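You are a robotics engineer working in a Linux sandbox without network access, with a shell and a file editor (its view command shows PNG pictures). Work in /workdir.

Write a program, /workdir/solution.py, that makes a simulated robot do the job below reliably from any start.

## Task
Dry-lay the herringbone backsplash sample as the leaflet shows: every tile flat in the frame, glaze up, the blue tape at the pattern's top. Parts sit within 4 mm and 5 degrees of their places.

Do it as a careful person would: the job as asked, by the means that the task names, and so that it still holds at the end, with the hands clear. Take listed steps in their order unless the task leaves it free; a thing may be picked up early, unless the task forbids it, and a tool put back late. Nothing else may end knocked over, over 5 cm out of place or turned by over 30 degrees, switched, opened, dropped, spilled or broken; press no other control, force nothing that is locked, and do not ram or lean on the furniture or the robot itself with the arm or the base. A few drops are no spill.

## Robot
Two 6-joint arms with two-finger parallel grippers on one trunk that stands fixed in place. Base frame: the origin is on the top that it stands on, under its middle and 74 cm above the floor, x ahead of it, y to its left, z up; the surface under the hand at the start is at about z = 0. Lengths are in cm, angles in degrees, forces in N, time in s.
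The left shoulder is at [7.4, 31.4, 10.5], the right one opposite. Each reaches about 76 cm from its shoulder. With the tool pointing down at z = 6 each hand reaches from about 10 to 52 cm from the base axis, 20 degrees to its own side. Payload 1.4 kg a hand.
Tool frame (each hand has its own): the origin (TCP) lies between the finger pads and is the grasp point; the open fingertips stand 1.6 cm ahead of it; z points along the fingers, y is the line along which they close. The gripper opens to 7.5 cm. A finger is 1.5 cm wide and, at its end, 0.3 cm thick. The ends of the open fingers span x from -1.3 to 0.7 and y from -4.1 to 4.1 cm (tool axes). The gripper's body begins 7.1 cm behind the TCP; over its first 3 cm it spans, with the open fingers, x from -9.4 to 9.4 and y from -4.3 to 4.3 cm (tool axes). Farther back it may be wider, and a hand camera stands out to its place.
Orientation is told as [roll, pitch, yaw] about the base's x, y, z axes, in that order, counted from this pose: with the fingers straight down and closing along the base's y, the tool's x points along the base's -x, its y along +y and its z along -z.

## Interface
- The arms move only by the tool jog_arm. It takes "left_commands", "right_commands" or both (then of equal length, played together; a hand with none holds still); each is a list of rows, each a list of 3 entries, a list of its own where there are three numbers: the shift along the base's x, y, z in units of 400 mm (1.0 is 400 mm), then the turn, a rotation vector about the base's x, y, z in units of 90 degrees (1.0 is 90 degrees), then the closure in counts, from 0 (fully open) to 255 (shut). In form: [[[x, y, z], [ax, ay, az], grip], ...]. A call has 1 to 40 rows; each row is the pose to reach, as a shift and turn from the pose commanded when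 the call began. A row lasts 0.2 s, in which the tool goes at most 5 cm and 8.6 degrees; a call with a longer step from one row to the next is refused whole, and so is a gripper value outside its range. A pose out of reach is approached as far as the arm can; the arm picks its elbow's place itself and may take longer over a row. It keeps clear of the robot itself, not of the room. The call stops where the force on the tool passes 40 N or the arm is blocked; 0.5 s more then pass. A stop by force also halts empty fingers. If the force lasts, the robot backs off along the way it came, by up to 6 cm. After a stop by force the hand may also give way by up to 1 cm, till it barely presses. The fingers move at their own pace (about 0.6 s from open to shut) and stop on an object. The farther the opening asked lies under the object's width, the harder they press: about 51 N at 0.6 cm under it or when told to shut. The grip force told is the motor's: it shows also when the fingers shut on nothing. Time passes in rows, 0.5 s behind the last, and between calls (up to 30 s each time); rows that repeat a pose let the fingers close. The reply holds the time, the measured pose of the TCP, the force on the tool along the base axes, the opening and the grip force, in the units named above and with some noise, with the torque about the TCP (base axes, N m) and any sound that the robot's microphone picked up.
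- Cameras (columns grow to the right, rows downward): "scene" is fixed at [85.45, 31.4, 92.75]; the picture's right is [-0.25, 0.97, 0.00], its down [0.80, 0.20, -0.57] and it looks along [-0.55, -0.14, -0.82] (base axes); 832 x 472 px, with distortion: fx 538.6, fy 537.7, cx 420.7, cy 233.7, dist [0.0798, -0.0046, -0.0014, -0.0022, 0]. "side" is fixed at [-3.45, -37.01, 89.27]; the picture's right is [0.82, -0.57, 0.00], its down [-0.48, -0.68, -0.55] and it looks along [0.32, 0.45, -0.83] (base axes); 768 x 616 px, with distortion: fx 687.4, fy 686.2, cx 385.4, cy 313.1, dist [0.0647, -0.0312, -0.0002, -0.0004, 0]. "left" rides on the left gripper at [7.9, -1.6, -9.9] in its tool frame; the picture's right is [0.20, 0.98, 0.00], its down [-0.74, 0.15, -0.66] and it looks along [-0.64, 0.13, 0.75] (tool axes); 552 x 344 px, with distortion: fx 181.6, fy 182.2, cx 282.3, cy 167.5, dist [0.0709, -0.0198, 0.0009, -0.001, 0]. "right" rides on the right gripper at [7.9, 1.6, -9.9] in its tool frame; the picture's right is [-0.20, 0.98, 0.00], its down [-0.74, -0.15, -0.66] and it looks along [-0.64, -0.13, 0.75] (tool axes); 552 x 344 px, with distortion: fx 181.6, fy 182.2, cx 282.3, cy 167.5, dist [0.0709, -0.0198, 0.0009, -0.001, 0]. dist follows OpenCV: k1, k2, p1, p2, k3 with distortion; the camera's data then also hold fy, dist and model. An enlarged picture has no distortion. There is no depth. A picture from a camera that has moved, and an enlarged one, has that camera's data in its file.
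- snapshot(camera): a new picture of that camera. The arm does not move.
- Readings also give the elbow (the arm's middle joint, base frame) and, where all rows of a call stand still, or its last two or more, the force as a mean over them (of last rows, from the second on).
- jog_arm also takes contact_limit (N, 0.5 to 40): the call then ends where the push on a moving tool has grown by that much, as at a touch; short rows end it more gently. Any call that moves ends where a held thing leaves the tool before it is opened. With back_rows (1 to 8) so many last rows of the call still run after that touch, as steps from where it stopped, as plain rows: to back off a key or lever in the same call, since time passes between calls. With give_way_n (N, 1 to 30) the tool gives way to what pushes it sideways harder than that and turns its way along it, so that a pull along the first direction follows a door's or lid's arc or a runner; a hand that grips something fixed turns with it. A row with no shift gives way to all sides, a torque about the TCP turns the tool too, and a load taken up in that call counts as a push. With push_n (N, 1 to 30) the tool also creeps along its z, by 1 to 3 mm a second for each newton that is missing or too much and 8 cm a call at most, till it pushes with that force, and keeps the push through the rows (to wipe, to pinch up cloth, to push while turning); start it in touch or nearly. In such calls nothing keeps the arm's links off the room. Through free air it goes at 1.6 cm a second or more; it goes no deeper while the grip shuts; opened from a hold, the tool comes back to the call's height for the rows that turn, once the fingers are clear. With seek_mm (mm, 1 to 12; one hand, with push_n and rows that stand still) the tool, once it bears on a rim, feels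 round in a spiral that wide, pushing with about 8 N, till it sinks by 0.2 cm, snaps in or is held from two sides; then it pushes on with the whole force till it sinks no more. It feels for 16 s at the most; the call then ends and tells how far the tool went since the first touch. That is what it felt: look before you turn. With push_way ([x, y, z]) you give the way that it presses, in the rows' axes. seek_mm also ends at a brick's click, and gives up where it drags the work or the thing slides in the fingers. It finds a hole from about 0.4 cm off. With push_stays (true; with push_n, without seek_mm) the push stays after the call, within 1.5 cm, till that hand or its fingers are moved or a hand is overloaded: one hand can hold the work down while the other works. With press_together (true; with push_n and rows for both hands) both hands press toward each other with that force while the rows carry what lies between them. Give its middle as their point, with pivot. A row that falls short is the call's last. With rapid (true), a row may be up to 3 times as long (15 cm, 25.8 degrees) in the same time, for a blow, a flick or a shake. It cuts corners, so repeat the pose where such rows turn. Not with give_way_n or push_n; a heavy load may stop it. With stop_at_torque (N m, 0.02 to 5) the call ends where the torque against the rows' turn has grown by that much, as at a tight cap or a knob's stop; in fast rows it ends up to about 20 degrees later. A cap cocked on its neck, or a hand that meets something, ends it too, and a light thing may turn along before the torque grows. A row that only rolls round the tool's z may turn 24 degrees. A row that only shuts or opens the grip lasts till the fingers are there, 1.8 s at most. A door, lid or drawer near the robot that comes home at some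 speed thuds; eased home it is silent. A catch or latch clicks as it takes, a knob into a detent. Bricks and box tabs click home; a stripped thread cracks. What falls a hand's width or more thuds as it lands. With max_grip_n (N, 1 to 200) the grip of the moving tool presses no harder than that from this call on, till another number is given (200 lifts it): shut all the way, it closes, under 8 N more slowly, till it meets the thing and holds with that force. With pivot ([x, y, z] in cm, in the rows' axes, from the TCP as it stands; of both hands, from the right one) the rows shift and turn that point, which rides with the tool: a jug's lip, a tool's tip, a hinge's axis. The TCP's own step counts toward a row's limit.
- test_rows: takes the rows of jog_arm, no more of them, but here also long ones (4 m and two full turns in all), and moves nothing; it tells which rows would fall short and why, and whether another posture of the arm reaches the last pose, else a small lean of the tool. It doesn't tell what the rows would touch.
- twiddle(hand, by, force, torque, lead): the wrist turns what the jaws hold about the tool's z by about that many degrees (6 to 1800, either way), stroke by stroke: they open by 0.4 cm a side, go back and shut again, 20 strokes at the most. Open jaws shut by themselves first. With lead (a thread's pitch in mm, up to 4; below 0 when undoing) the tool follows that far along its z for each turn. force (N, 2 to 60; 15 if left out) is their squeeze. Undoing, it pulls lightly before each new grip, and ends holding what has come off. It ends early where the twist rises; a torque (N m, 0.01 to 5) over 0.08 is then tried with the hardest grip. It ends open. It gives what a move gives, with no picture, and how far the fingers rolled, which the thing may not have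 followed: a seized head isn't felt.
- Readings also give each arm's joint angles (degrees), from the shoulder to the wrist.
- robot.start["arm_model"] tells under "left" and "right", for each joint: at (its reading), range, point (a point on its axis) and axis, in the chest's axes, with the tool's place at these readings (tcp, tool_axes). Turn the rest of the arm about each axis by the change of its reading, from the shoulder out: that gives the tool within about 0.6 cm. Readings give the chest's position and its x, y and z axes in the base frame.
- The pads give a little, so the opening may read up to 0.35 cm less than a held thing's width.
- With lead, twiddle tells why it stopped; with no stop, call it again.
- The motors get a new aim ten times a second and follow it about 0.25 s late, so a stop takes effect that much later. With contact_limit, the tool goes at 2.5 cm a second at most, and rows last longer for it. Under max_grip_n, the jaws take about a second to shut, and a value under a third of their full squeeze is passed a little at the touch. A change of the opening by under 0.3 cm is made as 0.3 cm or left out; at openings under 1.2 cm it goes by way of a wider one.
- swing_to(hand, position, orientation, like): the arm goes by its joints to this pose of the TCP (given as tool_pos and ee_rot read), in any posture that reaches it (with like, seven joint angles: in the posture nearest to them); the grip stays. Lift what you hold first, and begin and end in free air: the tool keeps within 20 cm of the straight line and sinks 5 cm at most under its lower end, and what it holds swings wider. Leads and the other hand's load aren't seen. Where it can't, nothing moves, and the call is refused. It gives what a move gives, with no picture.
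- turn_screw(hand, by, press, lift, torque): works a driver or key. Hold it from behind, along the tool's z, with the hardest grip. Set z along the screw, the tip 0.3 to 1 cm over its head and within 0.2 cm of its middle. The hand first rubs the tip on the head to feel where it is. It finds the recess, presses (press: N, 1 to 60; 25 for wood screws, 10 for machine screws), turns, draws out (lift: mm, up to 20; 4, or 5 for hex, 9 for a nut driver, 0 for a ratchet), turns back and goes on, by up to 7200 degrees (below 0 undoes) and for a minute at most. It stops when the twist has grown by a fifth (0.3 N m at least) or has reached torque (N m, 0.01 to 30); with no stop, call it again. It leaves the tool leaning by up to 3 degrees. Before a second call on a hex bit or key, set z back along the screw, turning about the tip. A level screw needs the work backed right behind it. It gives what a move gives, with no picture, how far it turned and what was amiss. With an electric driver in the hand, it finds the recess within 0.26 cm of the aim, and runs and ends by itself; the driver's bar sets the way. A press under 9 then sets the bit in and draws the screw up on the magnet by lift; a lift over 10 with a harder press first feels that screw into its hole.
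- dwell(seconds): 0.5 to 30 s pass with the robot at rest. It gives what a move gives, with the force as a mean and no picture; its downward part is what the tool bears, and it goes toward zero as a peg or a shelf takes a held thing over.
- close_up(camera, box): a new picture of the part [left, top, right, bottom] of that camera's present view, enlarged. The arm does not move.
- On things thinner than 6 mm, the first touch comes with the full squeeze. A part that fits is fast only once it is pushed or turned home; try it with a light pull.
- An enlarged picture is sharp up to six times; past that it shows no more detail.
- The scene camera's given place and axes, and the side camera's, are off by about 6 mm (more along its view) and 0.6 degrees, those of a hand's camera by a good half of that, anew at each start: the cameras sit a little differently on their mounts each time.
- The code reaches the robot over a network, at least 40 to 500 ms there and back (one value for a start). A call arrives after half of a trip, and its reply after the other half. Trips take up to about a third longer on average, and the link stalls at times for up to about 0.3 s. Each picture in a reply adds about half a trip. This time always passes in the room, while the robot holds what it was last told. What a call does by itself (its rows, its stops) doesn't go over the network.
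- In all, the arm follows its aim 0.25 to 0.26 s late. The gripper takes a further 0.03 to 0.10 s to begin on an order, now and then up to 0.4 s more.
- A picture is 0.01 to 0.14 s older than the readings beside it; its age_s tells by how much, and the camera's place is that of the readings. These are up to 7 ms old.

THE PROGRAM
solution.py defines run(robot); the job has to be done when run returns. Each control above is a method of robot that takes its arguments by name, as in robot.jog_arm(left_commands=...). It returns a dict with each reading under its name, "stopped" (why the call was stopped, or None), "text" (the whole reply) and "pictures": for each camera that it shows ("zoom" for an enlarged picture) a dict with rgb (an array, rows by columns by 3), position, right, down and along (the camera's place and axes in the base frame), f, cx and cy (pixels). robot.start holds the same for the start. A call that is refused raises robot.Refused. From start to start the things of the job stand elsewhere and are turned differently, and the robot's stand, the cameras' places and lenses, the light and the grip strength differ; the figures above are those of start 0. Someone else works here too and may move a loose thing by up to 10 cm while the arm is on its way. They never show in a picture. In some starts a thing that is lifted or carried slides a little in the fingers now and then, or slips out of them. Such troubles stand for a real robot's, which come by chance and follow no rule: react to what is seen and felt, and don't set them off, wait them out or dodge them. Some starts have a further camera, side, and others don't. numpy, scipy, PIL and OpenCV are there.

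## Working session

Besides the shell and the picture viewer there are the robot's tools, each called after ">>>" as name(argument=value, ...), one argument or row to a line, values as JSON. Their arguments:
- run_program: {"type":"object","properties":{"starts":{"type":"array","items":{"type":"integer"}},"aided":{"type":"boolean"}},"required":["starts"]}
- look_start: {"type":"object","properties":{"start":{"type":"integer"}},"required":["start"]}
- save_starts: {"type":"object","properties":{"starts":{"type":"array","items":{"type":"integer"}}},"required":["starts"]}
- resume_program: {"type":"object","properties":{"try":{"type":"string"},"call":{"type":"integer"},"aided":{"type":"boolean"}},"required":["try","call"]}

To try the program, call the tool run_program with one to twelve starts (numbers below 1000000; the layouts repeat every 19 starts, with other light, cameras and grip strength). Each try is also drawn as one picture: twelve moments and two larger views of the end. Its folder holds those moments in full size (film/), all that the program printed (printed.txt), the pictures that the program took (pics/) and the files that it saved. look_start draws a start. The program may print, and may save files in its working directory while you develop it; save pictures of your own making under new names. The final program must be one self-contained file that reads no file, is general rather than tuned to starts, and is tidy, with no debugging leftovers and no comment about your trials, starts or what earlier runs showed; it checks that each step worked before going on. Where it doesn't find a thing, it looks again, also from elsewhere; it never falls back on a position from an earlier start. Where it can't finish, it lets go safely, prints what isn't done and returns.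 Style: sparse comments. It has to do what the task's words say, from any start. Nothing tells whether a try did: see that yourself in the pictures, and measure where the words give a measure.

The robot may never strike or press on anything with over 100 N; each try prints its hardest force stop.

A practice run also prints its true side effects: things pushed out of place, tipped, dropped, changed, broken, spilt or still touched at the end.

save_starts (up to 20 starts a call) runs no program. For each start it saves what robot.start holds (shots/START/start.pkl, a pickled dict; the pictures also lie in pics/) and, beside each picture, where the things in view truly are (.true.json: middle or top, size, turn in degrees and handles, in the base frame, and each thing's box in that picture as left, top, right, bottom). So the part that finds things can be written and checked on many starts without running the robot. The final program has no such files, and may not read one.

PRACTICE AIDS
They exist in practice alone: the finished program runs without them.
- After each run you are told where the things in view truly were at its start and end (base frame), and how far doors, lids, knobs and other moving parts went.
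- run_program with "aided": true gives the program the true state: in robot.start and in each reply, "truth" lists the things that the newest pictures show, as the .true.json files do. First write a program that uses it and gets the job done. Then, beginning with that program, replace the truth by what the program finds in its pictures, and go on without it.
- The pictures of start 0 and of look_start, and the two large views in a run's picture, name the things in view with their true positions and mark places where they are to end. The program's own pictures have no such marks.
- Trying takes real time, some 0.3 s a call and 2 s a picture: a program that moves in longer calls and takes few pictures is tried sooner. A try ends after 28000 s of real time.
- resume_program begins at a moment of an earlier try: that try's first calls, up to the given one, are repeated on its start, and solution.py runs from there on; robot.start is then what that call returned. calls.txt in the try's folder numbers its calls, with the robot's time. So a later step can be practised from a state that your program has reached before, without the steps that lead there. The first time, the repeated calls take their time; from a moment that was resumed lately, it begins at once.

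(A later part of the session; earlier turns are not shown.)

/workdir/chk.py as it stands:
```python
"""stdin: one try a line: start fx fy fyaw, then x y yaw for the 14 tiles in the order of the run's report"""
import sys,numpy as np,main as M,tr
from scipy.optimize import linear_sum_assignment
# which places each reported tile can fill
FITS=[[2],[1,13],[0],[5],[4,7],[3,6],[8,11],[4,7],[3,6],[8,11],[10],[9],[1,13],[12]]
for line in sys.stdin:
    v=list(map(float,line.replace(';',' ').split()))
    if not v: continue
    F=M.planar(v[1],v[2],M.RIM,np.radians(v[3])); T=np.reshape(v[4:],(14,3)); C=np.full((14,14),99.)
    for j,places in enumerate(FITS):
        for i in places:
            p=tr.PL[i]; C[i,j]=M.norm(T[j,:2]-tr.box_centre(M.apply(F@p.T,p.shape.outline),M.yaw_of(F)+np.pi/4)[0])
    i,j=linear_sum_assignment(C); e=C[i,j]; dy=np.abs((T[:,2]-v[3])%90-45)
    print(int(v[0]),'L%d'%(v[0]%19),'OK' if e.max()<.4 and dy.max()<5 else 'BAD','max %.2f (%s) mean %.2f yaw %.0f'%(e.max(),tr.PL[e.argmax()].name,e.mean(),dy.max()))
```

>>> run_program(
  starts=[1013,1014,1015,1016,1017,1018],
)

```text
start 1013: the program ran to its end; ended at 917 s after 603 calls; force stops 0; side effects: none; picture: runs/027_start1013/film.png
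truly, at the start (base frame, cm): tile sample frame middle [34.5, -25.5, 2.1], turned -90.0 degrees; white triangle tile middle [26.4, 9.9, 1.4], turned -74.0 degrees; teal triangle tile middle [47.6, 16.5, 1.4], turned 103.0 degrees; teal cut tile middle [38.5, -59.7, 1.4], turned -90.0 degrees; white cut tile middle [38.5, -2.3, 1.4], turned -90.0 degrees; teal cut tile middle [38.5, -47.4, 1.4], turned -90.0 degrees; teal cut tile middle [46.5, -44.9, 1.4], turned -90.0 degrees; white whole tile middle [30.5, -2.3, 1.4], turned -90.0 degrees; teal cut tile middle [22.5, -3.6, 1.4], turned -90.0 degrees; teal cut tile middle [46.5, -55.3, 1.4], turned -90.0 degrees; white whole tile middle [30.5, -48.7, 1.4], turned -90.0 degrees; teal cut tile middle [16.5, -44.2, 1.4], turned -28.0 degrees; white cut tile middle [46.5, -4.8, 1.4], turned -90.0 degrees; teal triangle tile middle [23.8, -61.4, 1.4], turned 136.0 degrees; teal triangle tile middle [40.4, 16.6, 1.4], turned 77.0 degrees; black bar pull middle [23.0, 55.0, 8.5], turned -95.0 degrees
truly, at the end (base frame, cm): tile sample frame middle [34.5, -25.5, 2.1], turned -90.0 degrees; white triangle tile middle [46.7, -30.9, 3.0], turned 45.0 degrees; teal triangle tile middle [45.6, -16.3, 3.0], turned -45.0 degrees; teal cut tile middle [43.8, -34.8, 3.0], turned -45.0 degrees; white cut tile middle [43.3, -27.3, 3.0], turned 45.0 degrees; teal cut tile middle [40.6, -17.6, 3.0], turned -45.0 degrees; teal cut tile middle [29.9, -35.3, 3.0], turned -45.0 degrees; white whole tile middle [36.2, -27.4, 3.0], turned -135.0 degrees; teal cut tile middle [33.7, -17.6, 3.0], turned -45.0 degrees; teal cut tile middle [37.0, -35.3, 3.0], turned -45.0 degrees; white whole tile middle [29.2, -27.2, 3.0], turned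 45.0 degrees; teal cut tile middle [27.0, -17.8, 3.0], turned -45.0 degrees; white cut tile middle [24.0, -25.3, 3.0], turned 45.0 degrees; teal triangle tile middle [23.4, -34.9, 3.0], turned 135.0 degrees; teal triangle tile middle [22.3, -20.2, 3.0], turned -45.0 degrees; black bar pull middle [23.0, 55.0, 8.5], turned -95.0 degrees
Setback at the teal lower left tile: stopped in row 13 (right hand): the held thing left the tool; the commanded pose is now the measured one
Every tile is laid and checked.

start 1014: the program ran to its end; ended at 1281 s after 595 calls; force stops 0; side effects: none; picture: runs/027_start1014/film.png
truly, at the start (base frame, cm): tile sample frame middle [34.5, 14.5, 2.1], turned -90.0 degrees; white triangle tile middle [19.0, 55.0, 1.4], turned -19.0 degrees; teal triangle tile middle [49.6, 46.4, 1.4], turned -165.0 degrees; teal cut tile middle [36.9, -27.3, 1.4], turned -114.0 degrees; white cut tile middle [38.5, 37.7, 1.4], turned -90.0 degrees; teal cut tile middle [38.5, -7.4, 1.4], turned -90.0 degrees; teal cut tile middle [46.5, -4.9, 1.4], turned -90.0 degrees; white whole tile middle [30.5, 37.7, 1.4], turned -90.0 degrees; teal cut tile middle [16.7, 37.3, 1.3], turned -80.0 degrees; teal cut tile middle [49.8, -16.2, 1.4], turned -144.0 degrees; white whole tile middle [30.5, -8.7, 1.4], turned -90.0 degrees; teal cut tile middle [22.5, -6.8, 1.4], turned -90.0 degrees; white cut tile middle [46.5, 35.2, 1.4], turned -90.0 degrees; teal triangle tile middle [20.9, -24.8, 1.4], turned -79.0 degrees; teal triangle tile middle [37.2, 58.2, 1.4], turned -153.0 degrees; tile parts board middle [34.5, 14.5, 0.5], turned -90.0 degrees
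truly, at the end (base frame, cm): tile sample frame middle [34.5, 14.5, 2.1], turned -90.0 degrees; white triangle tile middle [46.7, 9.3, 3.0], turned 45.0 degrees; teal triangle tile middle [23.7, 5.2, 3.0], turned 135.0 degrees; teal cut tile middle [43.7, 5.3, 3.0], turned -45.0 degrees; white cut tile middle [43.2, 12.8, 3.0], turned 45.0 degrees; teal cut tile middle [33.8, 22.5, 3.0], turned -45.0 degrees; teal cut tile middle [37.2, 4.8, 3.0], turned -45.0 degrees; white whole tile middle [29.2, 12.8, 3.0], turned -136.0 degrees; teal cut tile middle [40.8, 22.4, 3.0], turned -45.0 degrees; teal cut tile middle [30.2, 4.8, 3.0], turned -45.0 degrees; white whole tile middle [36.3, 12.9, 3.0], turned 44.0 degrees; teal cut tile middle [27.1, 22.0, 3.0], turned -45.0 degrees; white cut tile middle [23.9, 14.5, 3.0], turned 45.0 degrees; teal triangle tile middle [45.6, 23.8, 3.0], turned -45.0 degrees; teal triangle tile middle [22.2, 19.8, 3.0], turned -45.0 degrees; tile parts board middle [34.5, 14.5, 0.5], turned -90.0 degrees
Setback at the white top tile: stopped in row 4 (left hand): the held thing left the tool; the commanded pose is now the measured one
Setback at the white upper whole tile: stopped in row 4 (left hand): the held thing left the tool; the commanded pose is now the measured one
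Setback at the white lower whole tile: stopped in row 4 (left hand): the held thing left the tool; the commanded pose is now the measured one
Every tile is laid and checked.

start 1015: the program ran to its end; ended at 985 s after 546 calls; force stops 0; side effects: none; picture: runs/027_start1015/film.png
truly, at the start (base frame, cm): tile sample frame middle [31.9, 15.8, 2.1], turned -91.0 degrees; white triangle tile middle [25.8, 52.0, 1.4], turned -17.0 degrees; teal triangle tile middle [49.5, 52.0, 1.4], turned 53.0 degrees; teal cut tile middle [35.1, -25.3, 1.4], turned 141.0 degrees; white cut tile middle [36.4, 38.8, 1.4], turned -91.0 degrees; teal cut tile middle [35.5, -6.2, 1.4], turned -91.0 degrees; teal cut tile middle [43.5, -3.9, 1.4], turned -91.0 degrees; white whole tile middle [28.4, 39.1, 1.4], turned -91.0 degrees; teal cut tile middle [20.4, 37.9, 1.4], turned -91.0 degrees; teal cut tile middle [47.6, -14.5, 1.4], turned -175.0 degrees; white whole tile middle [27.5, -7.4, 1.4], turned -91.0 degrees; teal cut tile middle [19.5, -5.3, 1.4], turned -91.0 degrees; white cut tile middle [44.4, 36.2, 1.4], turned -91.0 degrees; teal triangle tile middle [22.1, -24.1, 1.4], turned -173.0 degrees; teal triangle tile middle [35.6, 55.2, 1.4], turned 156.0 degrees; tile parts board middle [31.9, 15.8, 0.5], turned -91.0 degrees
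truly, at the end (base frame, cm): tile sample frame middle [31.9, 15.8, 2.1], turned -91.0 degrees; white triangle tile middle [44.2, 10.3, 3.0], turned 44.0 degrees; teal triangle tile middle [43.2, 24.8, 3.0], turned -46.0 degrees; teal cut tile middle [41.1, 6.4, 3.0], turned -47.0 degrees; white cut tile middle [40.8, 13.9, 3.0], turned 44.0 degrees; teal cut tile middle [31.4, 23.7, 3.0], turned -46.0 degrees; teal cut tile middle [27.5, 6.2, 3.0], turned -47.0 degrees; white whole tile middle [26.7, 14.1, 3.0], turned -136.0 degrees; teal cut tile middle [38.5, 23.6, 3.0], turned -46.0 degrees; teal cut tile middle [34.5, 6.1, 3.0], turned -46.0 degrees; white whole tile middle [33.9, 14.1, 3.0], turned 43.0 degrees; teal cut tile middle [24.7, 23.4, 3.0], turned -46.0 degrees; white cut tile middle [21.5, 16.0, 3.0], turned 44.0 degrees; teal triangle tile middle [20.9, 6.7, 3.0], turned 134.0 degrees; teal triangle tile middle [19.8, 21.2, 3.0], turned -46.0 degrees; tile parts board middle [31.9, 15.8, 0.5], turned -91.0 degrees
Every tile is laid and checked.

start 1016: the program ran to its end; ended at 954 s after 597 calls; force stops 0; side effects: none; picture: runs/027_start1016/film.png
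truly, at the start (base frame, cm): tile sample frame middle [34.5, -25.5, 2.1], turned -90.0 degrees; white triangle tile middle [29.4, 18.0, 1.4], turned 107.0 degrees; teal triangle tile middle [54.2, 11.1, 0.8], turned -147.0 degrees; teal cut tile middle [38.5, -59.7, 1.4], turned -90.0 degrees; white cut tile middle [38.5, -2.3, 1.4], turned -90.0 degrees; teal cut tile middle [38.5, -47.4, 1.4], turned -90.0 degrees; teal cut tile middle [46.5, -44.9, 1.4], turned -90.0 degrees; white whole tile middle [30.5, -2.3, 1.4], turned -90.0 degrees; teal cut tile middle [22.5, -3.6, 1.4], turned -90.0 degrees; teal cut tile middle [48.1, -56.9, 1.4], turned -125.0 degrees; white whole tile middle [30.5, -48.7, 1.4], turned -90.0 degrees; teal cut tile middle [19.1, -45.5, 1.4], turned -47.0 degrees; white cut tile middle [46.5, -4.8, 1.4], turned -90.0 degrees; teal triangle tile middle [18.2, -62.5, 1.4], turned 27.0 degrees; teal triangle tile middle [40.6, 15.7, 1.4], turned 104.0 degrees; black bar pull middle [23.0, 55.0, 8.5], turned -95.0 degrees
truly, at the end (base frame, cm): tile sample frame middle [34.5, -25.5, 2.1], turned -90.0 degrees; white triangle tile middle [46.7, -30.7, 3.0], turned 45.0 degrees; teal triangle tile middle [23.4, -34.9, 3.0], turned 135.0 degrees; teal cut tile middle [43.7, -34.8, 3.0], turned -45.0 degrees; white cut tile middle [43.2, -27.2, 3.0], turned 45.0 degrees; teal cut tile middle [33.6, -17.6, 3.0], turned -45.0 degrees; teal cut tile middle [29.9, -35.3, 3.0], turned -45.0 degrees; white whole tile middle [29.1, -27.3, 3.0], turned -135.0 degrees; teal cut tile middle [40.6, -17.6, 3.0], turned -45.0 degrees; teal cut tile middle [36.9, -35.2, 3.0], turned -45.0 degrees; white whole tile middle [36.1, -27.3, 3.0], turned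 45.0 degrees; teal cut tile middle [27.0, -18.0, 3.0], turned -45.0 degrees; white cut tile middle [24.0, -25.4, 3.0], turned 45.0 degrees; teal triangle tile middle [45.6, -16.2, 3.0], turned -45.0 degrees; teal triangle tile middle [22.1, -20.2, 3.0], turned -45.0 degrees; black bar pull middle [23.0, 55.0, 8.5], turned -95.0 degrees
Every tile is laid and checked.

start 1017: the program ran to its end; ended at 897 s after 521 calls; force stops 0; side effects: none; picture: runs/027_start1017/film.png
truly, at the start (base frame, cm): tile sample frame middle [29.5, 19.5, 2.1], turned -90.0 degrees; white triangle tile middle [18.3, 54.7, 1.4], turned 141.0 degrees; teal triangle tile middle [46.0, 54.6, 1.4], turned 50.0 degrees; teal cut tile middle [36.7, -21.4, 1.4], turned -73.0 degrees; white cut tile middle [33.5, 42.7, 1.4], turned -90.0 degrees; teal cut tile middle [33.5, -2.4, 1.4], turned -90.0 degrees; teal cut tile middle [41.5, 0.1, 1.4], turned -90.0 degrees; white whole tile middle [25.5, 42.7, 1.4], turned -90.0 degrees; teal cut tile middle [17.5, 41.4, 1.4], turned -90.0 degrees; teal cut tile middle [47.7, -11.0, 1.4], turned 43.0 degrees; white whole tile middle [25.5, -3.7, 1.4], turned -90.0 degrees; teal cut tile middle [14.4, -2.1, 1.4], turned 95.0 degrees; white cut tile middle [41.5, 40.2, 1.4], turned -90.0 degrees; teal triangle tile middle [13.8, -16.0, 1.4], turned -60.0 degrees; teal triangle tile middle [36.6, 60.1, 1.4], turned 6.0 degrees; tile parts board middle [29.5, 19.5, 0.5], turned -90.0 degrees
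truly, at the end (base frame, cm): tile sample frame middle [29.5, 19.5, 2.1], turned -90.0 degrees; white triangle tile middle [41.8, 14.2, 3.0], turned 45.0 degrees; teal triangle tile middle [40.6, 28.8, 3.0], turned -45.0 degrees; teal cut tile middle [38.7, 10.3, 3.0], turned -45.0 degrees; white cut tile middle [38.3, 17.8, 3.0], turned 45.0 degrees; teal cut tile middle [28.7, 27.3, 3.0], turned -45.0 degrees; teal cut tile middle [25.2, 9.8, 3.0], turned -46.0 degrees; white whole tile middle [31.3, 17.8, 3.0], turned -136.0 degrees; teal cut tile middle [35.7, 27.5, 3.0], turned -45.0 degrees; teal cut tile middle [32.1, 9.8, 3.0], turned -45.0 degrees; white whole tile middle [24.2, 17.8, 3.0], turned 44.0 degrees; teal cut tile middle [22.0, 27.0, 3.0], turned -45.0 degrees; white cut tile middle [18.8, 19.5, 3.0], turned 45.0 degrees; teal triangle tile middle [18.6, 10.3, 3.0], turned 135.0 degrees; teal triangle tile middle [17.2, 24.8, 3.0], turned -45.0 degrees; tile parts board middle [29.5, 19.5, 0.5], turned -90.0 degrees
Every tile is laid and checked.

start 1018: the program ran to its end; ended at 1091 s after 626 calls; force stops 0; side effects: none; picture: runs/027_start1018/film.png
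truly, at the start (base frame, cm): tile sample frame middle [34.5, 14.5, 2.1], turned -90.0 degrees; white triangle tile middle [21.1, 54.3, 1.4], turned 173.0 degrees; teal triangle tile middle [50.1, 44.6, 1.4], turned 163.0 degrees; teal cut tile middle [36.8, -22.4, 1.4], turned -30.0 degrees; white cut tile middle [38.5, 37.7, 1.4], turned -90.0 degrees; teal cut tile middle [38.5, -7.4, 1.4], turned -90.0 degrees; teal cut tile middle [46.5, -4.9, 1.4], turned -90.0 degrees; white whole tile middle [30.5, 37.7, 1.4], turned -90.0 degrees; teal cut tile middle [19.8, 38.3, 1.4], turned 28.0 degrees; teal cut tile middle [49.4, -14.5, 1.4], turned 124.0 degrees; white whole tile middle [30.5, -8.7, 1.4], turned -90.0 degrees; teal cut tile middle [22.5, -6.8, 1.4], turned -90.0 degrees; white cut tile middle [46.5, 35.2, 1.4], turned -90.0 degrees; teal triangle tile middle [24.1, -21.3, 1.4], turned -30.0 degrees; teal triangle tile middle [42.7, 55.1, 1.4], turned -69.0 degrees; tile parts board middle [34.5, 14.5, 0.5], turned -90.0 degrees
truly, at the end (base frame, cm): tile sample frame middle [34.5, 14.5, 2.1], turned -90.0 degrees; white triangle tile middle [46.7, 9.3, 3.0], turned 45.0 degrees; teal triangle tile middle [45.4, 23.8, 3.0], turned -45.0 degrees; teal cut tile middle [43.8, 5.2, 3.0], turned -45.0 degrees; white cut tile middle [43.4, 12.9, 3.0], turned 45.0 degrees; teal cut tile middle [40.8, 22.4, 3.0], turned -46.0 degrees; teal cut tile middle [30.1, 4.7, 3.0], turned -45.0 degrees; white whole tile middle [29.2, 12.8, 3.0], turned -135.0 degrees; teal cut tile middle [33.7, 22.3, 3.0], turned -45.0 degrees; teal cut tile middle [37.2, 4.7, 3.0], turned -45.0 degrees; white whole tile middle [36.3, 12.8, 3.0], turned 45.0 degrees;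 teal cut tile middle [27.0, 21.9, 3.0], turned -45.0 degrees; white cut tile middle [23.8, 14.4, 3.0], turned 45.0 degrees; teal triangle tile middle [23.6, 5.3, 3.0], turned 135.0 degrees; teal triangle tile middle [22.2, 19.7, 3.0], turned -45.0 degrees; tile parts board middle [34.5, 14.5, 0.5], turned -90.0 degrees
Setback at the teal top right corner tile: stopped in row 4 (left hand): the held thing left the tool; the commanded pose is now the measured one
Every tile is laid and checked.
```

```bash
cd /workdir && python chk.py <<'E' | tee -a results.txt
1013 34.5 -25.5 -90; 46.7 -30.9 45; 45.6 -16.3 -45; 43.8 -34.8 -45; 43.3 -27.3 45; 40.6 -17.6 -45; 29.9 -35.3 -45; 36.2 -27.4 -135; 33.7 -17.6 -45; 37.0 -35.3 -45; 29.2 -27.2 45; 27.0 -17.8 -45; 24.0 -25.3 45; 23.4 -34.9 135; 22.3 -20.2 -45
1014 34.5 14.5 -90; 46.7 9.3 45; 23.7 5.2 135; 43.7 5.3 -45; 43.2 12.8 45; 33.8 22.5 -45; 37.2 4.8 -45; 29.2 12.8 -136; 40.8 22.4 -45; 30.2 4.8 -45; 36.3 12.9 44; 27.1 22.0 -45; 23.9 14.5 45; 45.6 23.8 -45; 22.2 19.8 -45
1015 31.9 15.8 -91; 44.2 10.3 44; 43.2 24.8 -46; 41.1 6.4 -47; 40.8 13.9 44; 31.4 23.7 -46; 27.5 6.2 -47; 26.7 14.1 -136; 38.5 23.6 -46; 34.5 6.1 -46; 33.9 14.1 43; 24.7 23.4 -46; 21.5 16.0 44; 20.9 6.7 134; 19.8 21.2 -46
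1016 34.5 -25.5 -90; 46.7 -30.7 45; 23.4 -34.9 135; 43.7 -34.8 -45; 43.2 -27.2 45; 33.6 -17.6 -45; 29.9 -35.3 -45; 29.1 -27.3 -135; 40.6 -17.6 -45; 36.9 -35.2 -45; 36.1 -27.3 45; 27.0 -18.0 -45; 24.0 -25.4 45; 45.6 -16.2 -45; 22.1 -20.2 -45
1017 29.5 19.5 -90; 41.8 14.2 45; 40.6 28.8 -45; 38.7 10.3 -45; 38.3 17.8 45; 28.7 27.3 -45; 25.2 9.8 -46; 31.3 17.8 -136; 35.7 27.5 -45; 32.1 9.8 -45; 24.2 17.8 44; 22.0 27.0 -45; 18.8 19.5 45; 18.6 10.3 135; 17.2 24.8 -45
1018 34.5 14.5 -90; 46.7 9.3 45; 45.4 23.8 -45; 43.8 5.2 -45; 43.4 12.9 45; 40.8 22.4 -46; 30.1 4.7 -45; 29.2 12.8 -135; 33.7 22.3 -45; 37.2 4.7 -45; 36.3 12.8 45; 27.0 21.9 -45; 23.8 14.4 45; 23.6 5.3 135; 22.2 19.7 -45
E
cmp solution.py old/clean_027.py && echo same
```

```text
1013 L6 OK max 0.19 (white bottom) mean 0.12 yaw 0
1014 L7 OK max 0.25 (teal bottom right corner) mean 0.12 yaw 1
1015 L8 OK max 0.28 (white upper whole) mean 0.17 yaw 1
1016 L9 OK max 0.22 (teal upper right) mean 0.12 yaw 0
1017 L10 OK max 0.18 (teal bottom right corner) mean 0.08 yaw 1
1018 L11 OK max 0.22 (white top) mean 0.12 yaw 1
same
```

>>> run_program(
  starts=[1019,1020,1021,1022,1023,1024,1025],
)

```text
start 1019: the program ran to its end; ended at 1306 s after 649 calls; force stops 0; side effects: none; picture: runs/028_start1019/film.png
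truly, at the start (base frame, cm): tile sample frame middle [34.5, -25.5, 2.1], turned -90.0 degrees; white triangle tile middle [23.5, 18.5, 1.4], turned 47.0 degrees; teal triangle tile middle [46.5, 6.8, 1.4], turned -90.0 degrees; teal cut tile middle [41.8, -62.5, 1.4], turned 155.0 degrees; white cut tile middle [38.5, -2.3, 1.4], turned -90.0 degrees; teal cut tile middle [38.5, -47.4, 1.4], turned -90.0 degrees; teal cut tile middle [46.5, -44.9, 1.4], turned -90.0 degrees; white whole tile middle [30.5, -2.3, 1.4], turned -90.0 degrees; teal cut tile middle [10.0, -9.8, 0.5], turned -61.0 degrees; teal cut tile middle [51.3, -57.8, 1.4], turned -98.0 degrees; white whole tile middle [30.5, -48.7, 1.4], turned -90.0 degrees; teal cut tile middle [19.8, -46.8, 1.4], turned 152.0 degrees; white cut tile middle [46.5, -4.8, 1.4], turned -90.0 degrees; teal triangle tile middle [21.6, -63.6, 1.4], turned -168.0 degrees; teal triangle tile middle [38.5, 13.1, 1.4], turned -168.0 degrees; black bar pull middle [23.0, 55.0, 8.5], turned -95.0 degrees
truly, at the end (base frame, cm): tile sample frame middle [34.5, -25.5, 2.1], turned -90.0 degrees; white triangle tile middle [46.6, -30.8, 3.0], turned 45.0 degrees; teal triangle tile middle [45.4, -16.2, 3.0], turned -45.0 degrees; teal cut tile middle [43.7, -34.7, 3.0], turned -45.0 degrees; white cut tile middle [43.3, -27.3, 3.0], turned 45.0 degrees; teal cut tile middle [40.6, -17.6, 3.0], turned -45.0 degrees; teal cut tile middle [29.9, -35.2, 3.0], turned -45.0 degrees; white whole tile middle [36.2, -27.2, 3.0], turned -135.0 degrees; teal cut tile middle [33.5, -17.5, 3.0], turned -45.0 degrees; teal cut tile middle [37.0, -35.2, 3.0], turned -45.0 degrees; white whole tile middle [29.1, -27.2, 3.0], turned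 45.0 degrees; teal cut tile middle [27.0, -17.9, 3.0], turned -45.0 degrees; white cut tile middle [24.0, -25.4, 3.0], turned 45.0 degrees; teal triangle tile middle [23.3, -34.9, 3.0], turned 135.0 degrees; teal triangle tile middle [22.1, -20.2, 3.0], turned -45.0 degrees; black bar pull middle [23.0, 55.0, 8.5], turned -95.0 degrees
Setback at the teal upper left tile: stopped in row 4 (right hand): the held thing left the tool; the commanded pose is now the measured one
Setback at the white bottom tile: stopped in row 4 (right hand): the held thing left the tool; the commanded pose is now the measured one
Setback at the teal lower left tile: stopped in row 5 (right hand): the held thing left the tool; the commanded pose is now the measured one
Every tile is laid and checked.

start 1020: the program ran to its end; ended at 1179 s after 606 calls; force stops 0; side effects: none; picture: runs/028_start1020/film.png
truly, at the start (base frame, cm): tile sample frame middle [34.5, -25.5, 2.1], turned -90.0 degrees; white triangle tile middle [30.0, 13.9, 1.4], turned 48.0 degrees; teal triangle tile middle [52.5, 7.7, 1.4], turned 79.0 degrees; teal cut tile middle [38.5, -59.7, 1.4], turned -90.0 degrees; white cut tile middle [38.5, -2.3, 1.4], turned -90.0 degrees; teal cut tile middle [38.5, -47.4, 1.4], turned -90.0 degrees; teal cut tile middle [46.5, -44.9, 1.4], turned -90.0 degrees; white whole tile middle [30.5, -2.3, 1.4], turned -90.0 degrees; teal cut tile middle [22.5, -3.6, 1.4], turned -90.0 degrees; teal cut tile middle [49.4, -57.4, 1.4], turned -130.0 degrees; white whole tile middle [30.5, -48.7, 1.4], turned -90.0 degrees; teal cut tile middle [15.8, -42.4, 1.2], turned 0.0 degrees; white cut tile middle [46.5, -4.8, 1.4], turned -90.0 degrees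; teal triangle tile middle [18.0, -59.4, 1.4], turned -114.0 degrees; teal triangle tile middle [41.7, 15.4, 1.4], turned -170.0 degrees; black bar pull middle [23.0, 55.0, 8.5], turned -95.0 degrees
truly, at the end (base frame, cm): tile sample frame middle [34.5, -25.5, 2.1], turned -90.0 degrees; white triangle tile middle [46.7, -30.8, 3.0], turned 46.0 degrees; teal triangle tile middle [23.4, -34.8, 3.0], turned 135.0 degrees; teal cut tile middle [43.7, -34.9, 3.0], turned -45.0 degrees; white cut tile middle [43.2, -27.2, 3.0], turned 45.0 degrees; teal cut tile middle [33.6, -17.6, 3.0], turned -45.0 degrees; teal cut tile middle [37.0, -35.3, 3.0], turned -45.0 degrees; white whole tile middle [36.2, -27.2, 3.0], turned -135.0 degrees; teal cut tile middle [40.6, -17.6, 3.0], turned -45.0 degrees; teal cut tile middle [30.0, -35.3, 3.0], turned -45.0 degrees; white whole tile middle [29.2, -27.3, 3.0], turned 46.0 degrees; teal cut tile middle [26.9, -17.9, 3.0], turned -45.0 degrees; white cut tile middle [24.0, -25.4, 3.0], turned 45.0 degrees; teal triangle tile middle [45.5, -16.3, 3.0], turned -45.0 degrees; teal triangle tile middle [22.2, -20.2, 3.0], turned -45.0 degrees; black bar pull middle [23.0, 55.0, 8.5], turned -95.0 degrees
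Every tile is laid and checked.

start 1021: the program ran to its end; ended at 988 s after 629 calls; force stops 0; side effects: none; picture: runs/028_start1021/film.png
truly, at the start (base frame, cm): tile sample frame middle [34.5, 14.5, 2.1], turned -90.0 degrees; white triangle tile middle [10.2, 48.0, 0.5], turned 107.0 degrees; teal triangle tile middle [45.9, 57.8, 1.4], turned -32.0 degrees; teal cut tile middle [37.7, -25.6, 1.4], turned 87.0 degrees; white cut tile middle [38.5, 37.7, 1.4], turned -90.0 degrees; teal cut tile middle [38.5, -7.4, 1.4], turned -90.0 degrees; teal cut tile middle [46.5, -4.9, 1.4], turned -90.0 degrees; white whole tile middle [30.5, 37.7, 1.4], turned -90.0 degrees; teal cut tile middle [18.5, 36.0, 1.4], turned -116.0 degrees; teal cut tile middle [46.5, -15.3, 1.4], turned -90.0 degrees; white whole tile middle [30.5, -8.7, 1.4], turned -90.0 degrees; teal cut tile middle [15.0, -5.7, 1.2], turned -132.0 degrees; white cut tile middle [46.5, 35.2, 1.4], turned -90.0 degrees; teal triangle tile middle [19.9, -20.7, 1.4], turned 167.0 degrees; teal triangle tile middle [35.4, 58.4, 1.4], turned -54.0 degrees; tile parts board middle [34.5, 14.5, 0.5], turned -90.0 degrees
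truly, at the end (base frame, cm): tile sample frame middle [34.5, 14.5, 2.1], turned -90.0 degrees; white triangle tile middle [46.8, 9.3, 3.0], turned 45.0 degrees; teal triangle tile middle [45.5, 23.8, 3.0], turned -45.0 degrees; teal cut tile middle [43.7, 5.3, 3.0], turned -45.0 degrees; white cut tile middle [43.3, 12.8, 3.0], turned 45.0 degrees; teal cut tile middle [40.8, 22.4, 3.0], turned -45.0 degrees; teal cut tile middle [30.1, 4.8, 3.0], turned -45.0 degrees; white whole tile middle [36.4, 12.8, 3.0], turned 45.0 degrees; teal cut tile middle [33.7, 22.5, 3.0], turned -45.0 degrees; teal cut tile middle [37.2, 4.8, 3.0], turned -45.0 degrees; white whole tile middle [29.2, 12.9, 3.0], turned 45.0 degrees; teal cut tile middle [27.1, 22.1, 3.0], turned -45.0 degrees; white cut tile middle [24.0, 14.5, 3.0], turned 45.0 degrees; teal triangle tile middle [23.6, 5.3, 3.0], turned 135.0 degrees; teal triangle tile middle [22.2, 19.8, 3.0], turned -44.0 degrees; tile parts board middle [34.5, 14.5, 0.5], turned -90.0 degrees
Setback at the teal top right corner tile: the fingers met something
Every tile is laid and checked.

start 1022: the program ran to its end; ended at 1173 s after 673 calls; force stops 0; side effects: none; picture: runs/028_start1022/film.png
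truly, at the start (base frame, cm): tile sample frame middle [34.5, 14.5, 2.1], turned -90.0 degrees; white triangle tile middle [24.7, 51.8, 1.4], turned -72.0 degrees; teal triangle tile middle [50.3, 54.8, 1.4], turned 31.0 degrees; teal cut tile middle [43.8, -25.4, 1.4], turned 44.0 degrees; white cut tile middle [38.5, 37.7, 1.4], turned -90.0 degrees; teal cut tile middle [38.5, -7.4, 1.4], turned -90.0 degrees; teal cut tile middle [46.5, -4.9, 1.4], turned -90.0 degrees; white whole tile middle [30.5, 37.7, 1.4], turned -90.0 degrees; teal cut tile middle [22.5, 36.4, 1.4], turned -90.0 degrees; teal cut tile middle [53.1, -16.4, 1.1], turned -102.0 degrees; white whole tile middle [30.5, -8.7, 1.4], turned -90.0 degrees; teal cut tile middle [22.5, -6.8, 1.4], turned -90.0 degrees; white cut tile middle [46.5, 35.2, 1.4], turned -90.0 degrees; teal triangle tile middle [17.1, -19.0, 1.4], turned 96.0 degrees; teal triangle tile middle [40.2, 56.4, 1.4], turned 28.0 degrees; tile parts board middle [34.5, 14.5, 0.5], turned -90.0 degrees
truly, at the end (base frame, cm): tile sample frame middle [34.5, 14.5, 2.1], turned -90.0 degrees; white triangle tile middle [46.9, 9.2, 3.0], turned 45.0 degrees; teal triangle tile middle [23.6, 5.2, 3.0], turned 135.0 degrees; teal cut tile middle [43.8, 5.2, 3.0], turned -45.0 degrees; white cut tile middle [43.4, 12.8, 3.0], turned 45.0 degrees; teal cut tile middle [33.8, 22.4, 3.0], turned -45.0 degrees; teal cut tile middle [30.2, 4.8, 3.0], turned -45.0 degrees; white whole tile middle [36.4, 12.8, 3.0], turned -136.0 degrees; teal cut tile middle [40.8, 22.4, 3.0], turned -45.0 degrees; teal cut tile middle [37.2, 4.9, 3.0], turned -45.0 degrees; white whole tile middle [29.2, 12.8, 3.0], turned -135.0 degrees; teal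 cut tile middle [27.0, 22.0, 3.0], turned -45.0 degrees; white cut tile middle [23.9, 14.5, 3.0], turned 45.0 degrees; teal triangle tile middle [45.6, 23.8, 3.0], turned -45.0 degrees; teal triangle tile middle [22.2, 19.8, 3.0], turned -45.0 degrees; tile parts board middle [34.5, 14.5, 0.5], turned -90.0 degrees
Setback at the teal top right corner tile: stopped in row 8 (left hand): the held thing left the tool; the commanded pose is now the measured one
Setback at the white lower whole tile: stopped in row 8 (left hand): the held thing left the tool; the commanded pose is now the measured one
Every tile is laid and checked.

start 1023: the program ran to its end; ended at 1229 s after 733 calls; force stops 0; side effects: none; picture: runs/028_start1023/film.png
truly, at the start (base frame, cm): tile sample frame middle [34.5, 14.5, 2.1], turned -90.0 degrees; white triangle tile middle [21.4, 57.6, 1.4], turned 155.0 degrees; teal triangle tile middle [52.5, 53.0, 1.3], turned 99.0 degrees; teal cut tile middle [38.5, -19.7, 1.4], turned -90.0 degrees; white cut tile middle [38.5, 37.7, 1.4], turned -90.0 degrees; teal cut tile middle [38.5, -7.4, 1.4], turned -90.0 degrees; teal cut tile middle [46.5, -4.9, 1.4], turned -90.0 degrees; white whole tile middle [30.5, 37.7, 1.4], turned -90.0 degrees; teal cut tile middle [18.5, 40.6, 1.4], turned 158.0 degrees; teal cut tile middle [46.5, -15.3, 1.4], turned -90.0 degrees; white whole tile middle [30.5, -8.7, 1.4], turned -90.0 degrees; teal cut tile middle [22.5, -6.8, 1.4], turned -90.0 degrees; white cut tile middle [46.5, 35.2, 1.4], turned -90.0 degrees; teal triangle tile middle [13.7, -19.5, 0.5], turned -168.0 degrees; teal triangle tile middle [42.3, 55.2, 1.4], turned 76.0 degrees; tile parts board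 middle [34.5, 14.5, 0.5], turned -90.0 degrees
truly, at the end (base frame, cm): tile sample frame middle [34.5, 14.5, 2.1], turned -90.0 degrees; white triangle tile middle [46.8, 9.4, 3.0], turned 45.0 degrees; teal triangle tile middle [45.6, 23.9, 3.0], turned -45.0 degrees; teal cut tile middle [43.8, 5.3, 3.0], turned -45.0 degrees; white cut tile middle [43.2, 12.8, 3.0], turned 45.0 degrees; teal cut tile middle [40.8, 22.5, 3.0], turned -45.0 degrees; teal cut tile middle [30.1, 4.8, 3.0], turned -45.0 degrees; white whole tile middle [36.1, 12.8, 3.0], turned -135.0 degrees; teal cut tile middle [33.7, 22.5, 3.0], turned -45.0 degrees; teal cut tile middle [37.2, 4.8, 3.0], turned -45.0 degrees; white whole tile middle [29.2, 12.8, 3.0], turned 45.0 degrees; teal cut tile middle [27.1, 22.0, 3.0], turned -45.0 degrees; white cut tile middle [23.8, 14.5, 3.0], turned 45.0 degrees; teal triangle tile middle [23.5, 5.2, 3.0], turned 135.0 degrees; teal triangle tile middle [22.2, 19.8, 3.0], turned -45.0 degrees; tile parts board middle [34.5, 14.5, 0.5], turned -90.0 degrees
Setback at the teal bottom triangle tile: the fingers met something
Every tile is laid and checked.

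start 1024: the program ran to its end; ended at 1100 s after 608 calls; force stops 0; side effects: none; picture: runs/028_start1024/film.png
truly, at the start (base frame, cm): tile sample frame middle [33.4, 15.2, 2.1], turned -90.0 degrees; white triangle tile middle [23.5, 56.2, 1.4], turned 162.0 degrees; teal triangle tile middle [52.9, 51.2, 0.9], turned -68.0 degrees; teal cut tile middle [36.5, -23.0, 1.4], turned 67.0 degrees; white cut tile middle [37.6, 38.3, 1.4], turned -90.0 degrees; teal cut tile middle [37.3, -6.7, 1.4], turned -90.0 degrees; teal cut tile middle [45.3, -4.3, 1.4], turned -90.0 degrees; white whole tile middle [29.6, 38.5, 1.4], turned -90.0 degrees; teal cut tile middle [18.1, 40.1, 1.4], turned 92.0 degrees; teal cut tile middle [51.2, -15.7, 1.4], turned 77.0 degrees; white whole tile middle [29.3, -8.0, 1.4], turned -90.0 degrees; teal cut tile middle [21.3, -6.1, 1.4], turned -90.0 degrees; white cut tile middle [45.6, 35.8, 1.4], turned -90.0 degrees; teal triangle tile middle [25.2, -23.9, 1.4], turned -163.0 degrees; teal triangle tile middle [41.8, 58.6, 1.4], turned -107.0 degrees; tile parts board middle [33.4, 15.2, 0.5], turned -90.0 degrees
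truly, at the end (base frame, cm): tile sample frame middle [33.4, 15.2, 2.1], turned -90.0 degrees; white triangle tile middle [45.6, 10.0, 3.0], turned 45.0 degrees; teal triangle tile middle [44.6, 24.5, 3.0], turned -45.0 degrees; teal cut tile middle [42.6, 5.9, 3.0], turned -45.0 degrees; white cut tile middle [42.3, 13.5, 3.0], turned 44.0 degrees; teal cut tile middle [32.7, 23.1, 3.0], turned -45.0 degrees; teal cut tile middle [36.0, 5.5, 3.0], turned -46.0 degrees; white whole tile middle [35.2, 13.6, 3.0], turned -136.0 degrees; teal cut tile middle [39.8, 23.1, 3.0], turned -45.0 degrees; teal cut tile middle [29.1, 5.5, 3.0], turned -45.0 degrees; white whole tile middle [28.1, 13.7, 3.0], turned 45.0 degrees; teal cut tile middle [26.0, 22.8, 3.0], turned -45.0 degrees; white cut tile middle [22.8, 15.3, 3.0], turned 45.0 degrees; teal triangle tile middle [22.5, 6.1, 3.0], turned 135.0 degrees; teal triangle tile middle [21.2, 20.5, 3.0], turned -45.0 degrees; tile parts board middle [33.4, 15.2, 0.5], turned -90.0 degrees
Every tile is laid and checked.

start 1025: the program ran to its end; ended at 1072 s after 667 calls; force stops 0; side effects: none; picture: runs/028_start1025/film.png
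truly, at the start (base frame, cm): tile sample frame middle [34.5, -25.5, 2.1], turned -90.0 degrees; white triangle tile middle [28.5, 18.6, 1.4], turned 151.0 degrees; teal triangle tile middle [54.0, 5.2, 0.5], turned -92.0 degrees; teal cut tile middle [37.2, -66.3, 1.4], turned 89.0 degrees; white cut tile middle [38.5, -2.3, 1.4], turned -90.0 degrees; teal cut tile middle [38.5, -47.4, 1.4], turned -90.0 degrees; teal cut tile middle [46.5, -44.9, 1.4], turned -90.0 degrees; white whole tile middle [30.5, -2.3, 1.4], turned -90.0 degrees; teal cut tile middle [22.5, -3.6, 1.4], turned -90.0 degrees; teal cut tile middle [46.5, -55.3, 1.4], turned -90.0 degrees; white whole tile middle [30.5, -48.7, 1.4], turned -90.0 degrees; teal cut tile middle [19.7, -44.4, 1.4], turned -152.0 degrees; white cut tile middle [46.5, -4.8, 1.4], turned -90.0 degrees; teal triangle tile middle [3.6, -45.2, 0.5], turned -76.0 degrees; teal triangle tile middle [43.3, 16.5, 1.4], turned 45.0 degrees; tile parts board middle [34.5, -25.5, 0.5], turned -90.0 degrees
truly, at the end (base frame, cm): tile sample frame middle [34.5, -25.5, 2.1], turned -90.0 degrees; white triangle tile middle [46.8, -30.7, 3.0], turned 45.0 degrees; teal triangle tile middle [23.4, -34.9, 3.0], turned 135.0 degrees; teal cut tile middle [43.7, -34.8, 3.0], turned -45.0 degrees; white cut tile middle [43.3, -27.2, 3.0], turned 44.0 degrees; teal cut tile middle [40.7, -17.6, 3.0], turned -46.0 degrees; teal cut tile middle [29.9, -35.3, 3.0], turned -45.0 degrees; white whole tile middle [36.1, -27.3, 3.0], turned -135.0 degrees; teal cut tile middle [33.7, -17.5, 3.0], turned -45.0 degrees; teal cut tile middle [37.1, -35.3, 3.0], turned -45.0 degrees; white whole tile middle [29.4, -27.0, 3.0], turned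 45.0 degrees; teal cut tile middle [27.0, -17.9, 3.0], turned -45.0 degrees; white cut tile middle [24.0, -25.4, 3.0], turned 45.0 degrees; teal triangle tile middle [45.5, -16.3, 3.0], turned -45.0 degrees; teal triangle tile middle [22.2, -20.2, 3.0], turned -45.0 degrees; tile parts board middle [34.5, -25.5, 0.5], turned -90.0 degrees
Every tile is laid and checked.
```

```bash
cd /workdir && python chk.py <<'E' | tee -a results.txt
1019 34.5 -25.5 -90; 46.6 -30.8 45; 45.4 -16.2 -45; 43.7 -34.7 -45; 43.3 -27.3 45; 40.6 -17.6 -45; 29.9 -35.2 -45; 36.2 -27.2 -135; 33.5 -17.5 -45; 37.0 -35.2 -45; 29.1 -27.2 45; 27.0 -17.9 -45; 24.0 -25.4 45; 23.3 -34.9 135; 22.1 -20.2 -45
1020 34.5 -25.5 -90; 46.7 -30.8 46; 23.4 -34.8 135; 43.7 -34.9 -45; 43.2 -27.2 45; 33.6 -17.6 -45; 37.0 -35.3 -45; 36.2 -27.2 -135; 40.6 -17.6 -45; 30.0 -35.3 -45; 29.2 -27.3 46; 26.9 -17.9 -45; 24.0 -25.4 45; 45.5 -16.3 -45; 22.2 -20.2 -45
1021 34.5 14.5 -90; 46.8 9.3 45; 45.5 23.8 -45; 43.7 5.3 -45; 43.3 12.8 45; 40.8 22.4 -45; 30.1 4.8 -45; 36.4 12.8 45; 33.7 22.5 -45; 37.2 4.8 -45; 29.2 12.9 45; 27.1 22.1 -45; 24.0 14.5 45; 23.6 5.3 135; 22.2 19.8 -44
1022 34.5 14.5 -90; 46.9 9.2 45; 23.6 5.2 135; 43.8 5.2 -45; 43.4 12.8 45; 33.8 22.4 -45; 30.2 4.8 -45; 36.4 12.8 -136; 40.8 22.4 -45; 37.2 4.9 -45; 29.2 12.8 -135; 27.0 22.0 -45; 23.9 14.5 45; 45.6 23.8 -45; 22.2 19.8 -45
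1023 34.5 14.5 -90; 46.8 9.4 45; 45.6 23.9 -45; 43.8 5.3 -45; 43.2 12.8 45; 40.8 22.5 -45; 30.1 4.8 -45; 36.1 12.8 -135; 33.7 22.5 -45; 37.2 4.8 -45; 29.2 12.8 45; 27.1 22.0 -45; 23.8 14.5 45; 23.5 5.2 135; 22.2 19.8 -45
1024 33.4 15.2 -90; 45.6 10.0 45; 44.6 24.5 -45; 42.6 5.9 -45; 42.3 13.5 44; 32.7 23.1 -45; 36.0 5.5 -46; 35.2 13.6 -136; 39.8 23.1 -45; 29.1 5.5 -45; 28.1 13.7 45; 26.0 22.8 -45; 22.8 15.3 45; 22.5 6.1 135; 21.2 20.5 -45
1025 34.5 -25.5 -90; 46.8 -30.7 45; 23.4 -34.9 135; 43.7 -34.8 -45; 43.3 -27.2 44; 40.7 -17.6 -46; 29.9 -35.3 -45; 36.1 -27.3 -135; 33.7 -17.5 -45; 37.1 -35.3 -45; 29.4 -27.0 45; 27.0 -17.9 -45; 24.0 -25.4 45; 45.5 -16.3 -45; 22.2 -20.2 -45
E
cmp solution.py old/clean_027.py && cmp solution.py runs/028_start1025/solution.py && echo same; grep -n -E "open\(|pickle|truth" solution.py | grep -v -E "arm.open|def open"
python - <<'E'
import glob,cv2,numpy as np
ims=[]
for s in range(1013,1026):
    d=glob.glob(f'runs/02[78]_start{s}')[0]; F=sorted(glob.glob(d+'/pics/*_zoom.png'),key=lambda f:int(f.split('/')[-1].split('_')[0]))
    ims.append(cv2.putText(cv2.resize(cv2.imread(F[-2]),(320,200)),str(s),(4,194),0,.6,(0,255,255),2))
ims+=[ims[0]*0]*2
cv2.imwrite('viz/ends.png',np.vstack([np.hstack(ims[i:i+5]) for i in range(0,15,5)]))
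E
```

```text
1019 L12 OK max 0.21 (white top triangle) mean 0.12 yaw 0
1020 L13 OK max 0.16 (teal upper right) mean 0.10 yaw 1
1021 L14 OK max 0.18 (teal bottom right corner) mean 0.10 yaw 1
1022 L15 OK max 0.16 (teal middle left) mean 0.09 yaw 1
1023 L16 OK max 0.20 (white top triangle) mean 0.10 yaw 0
1024 L17 OK max 0.27 (white lower whole) mean 0.15 yaw 1
1025 L18 OK max 0.34 (white lower whole) mean 0.12 yaw 1
same
```

View /workdir/viz/ends.png

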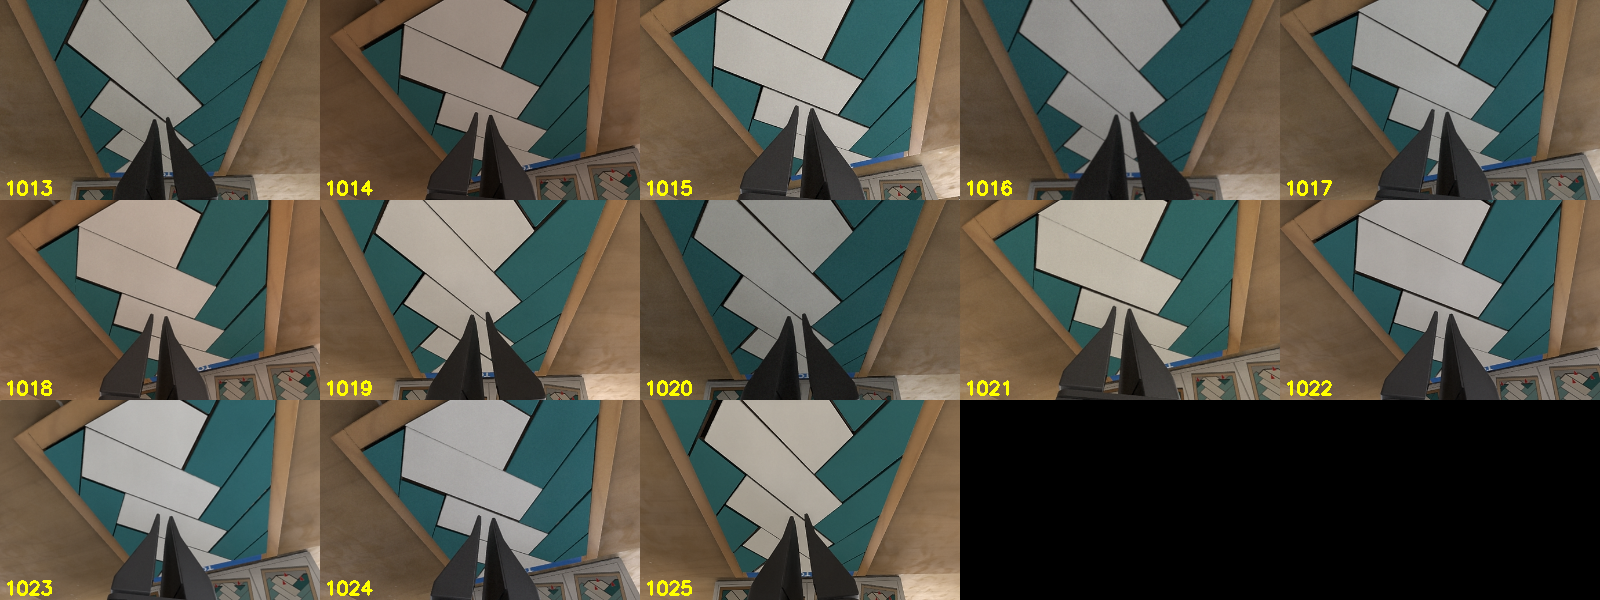

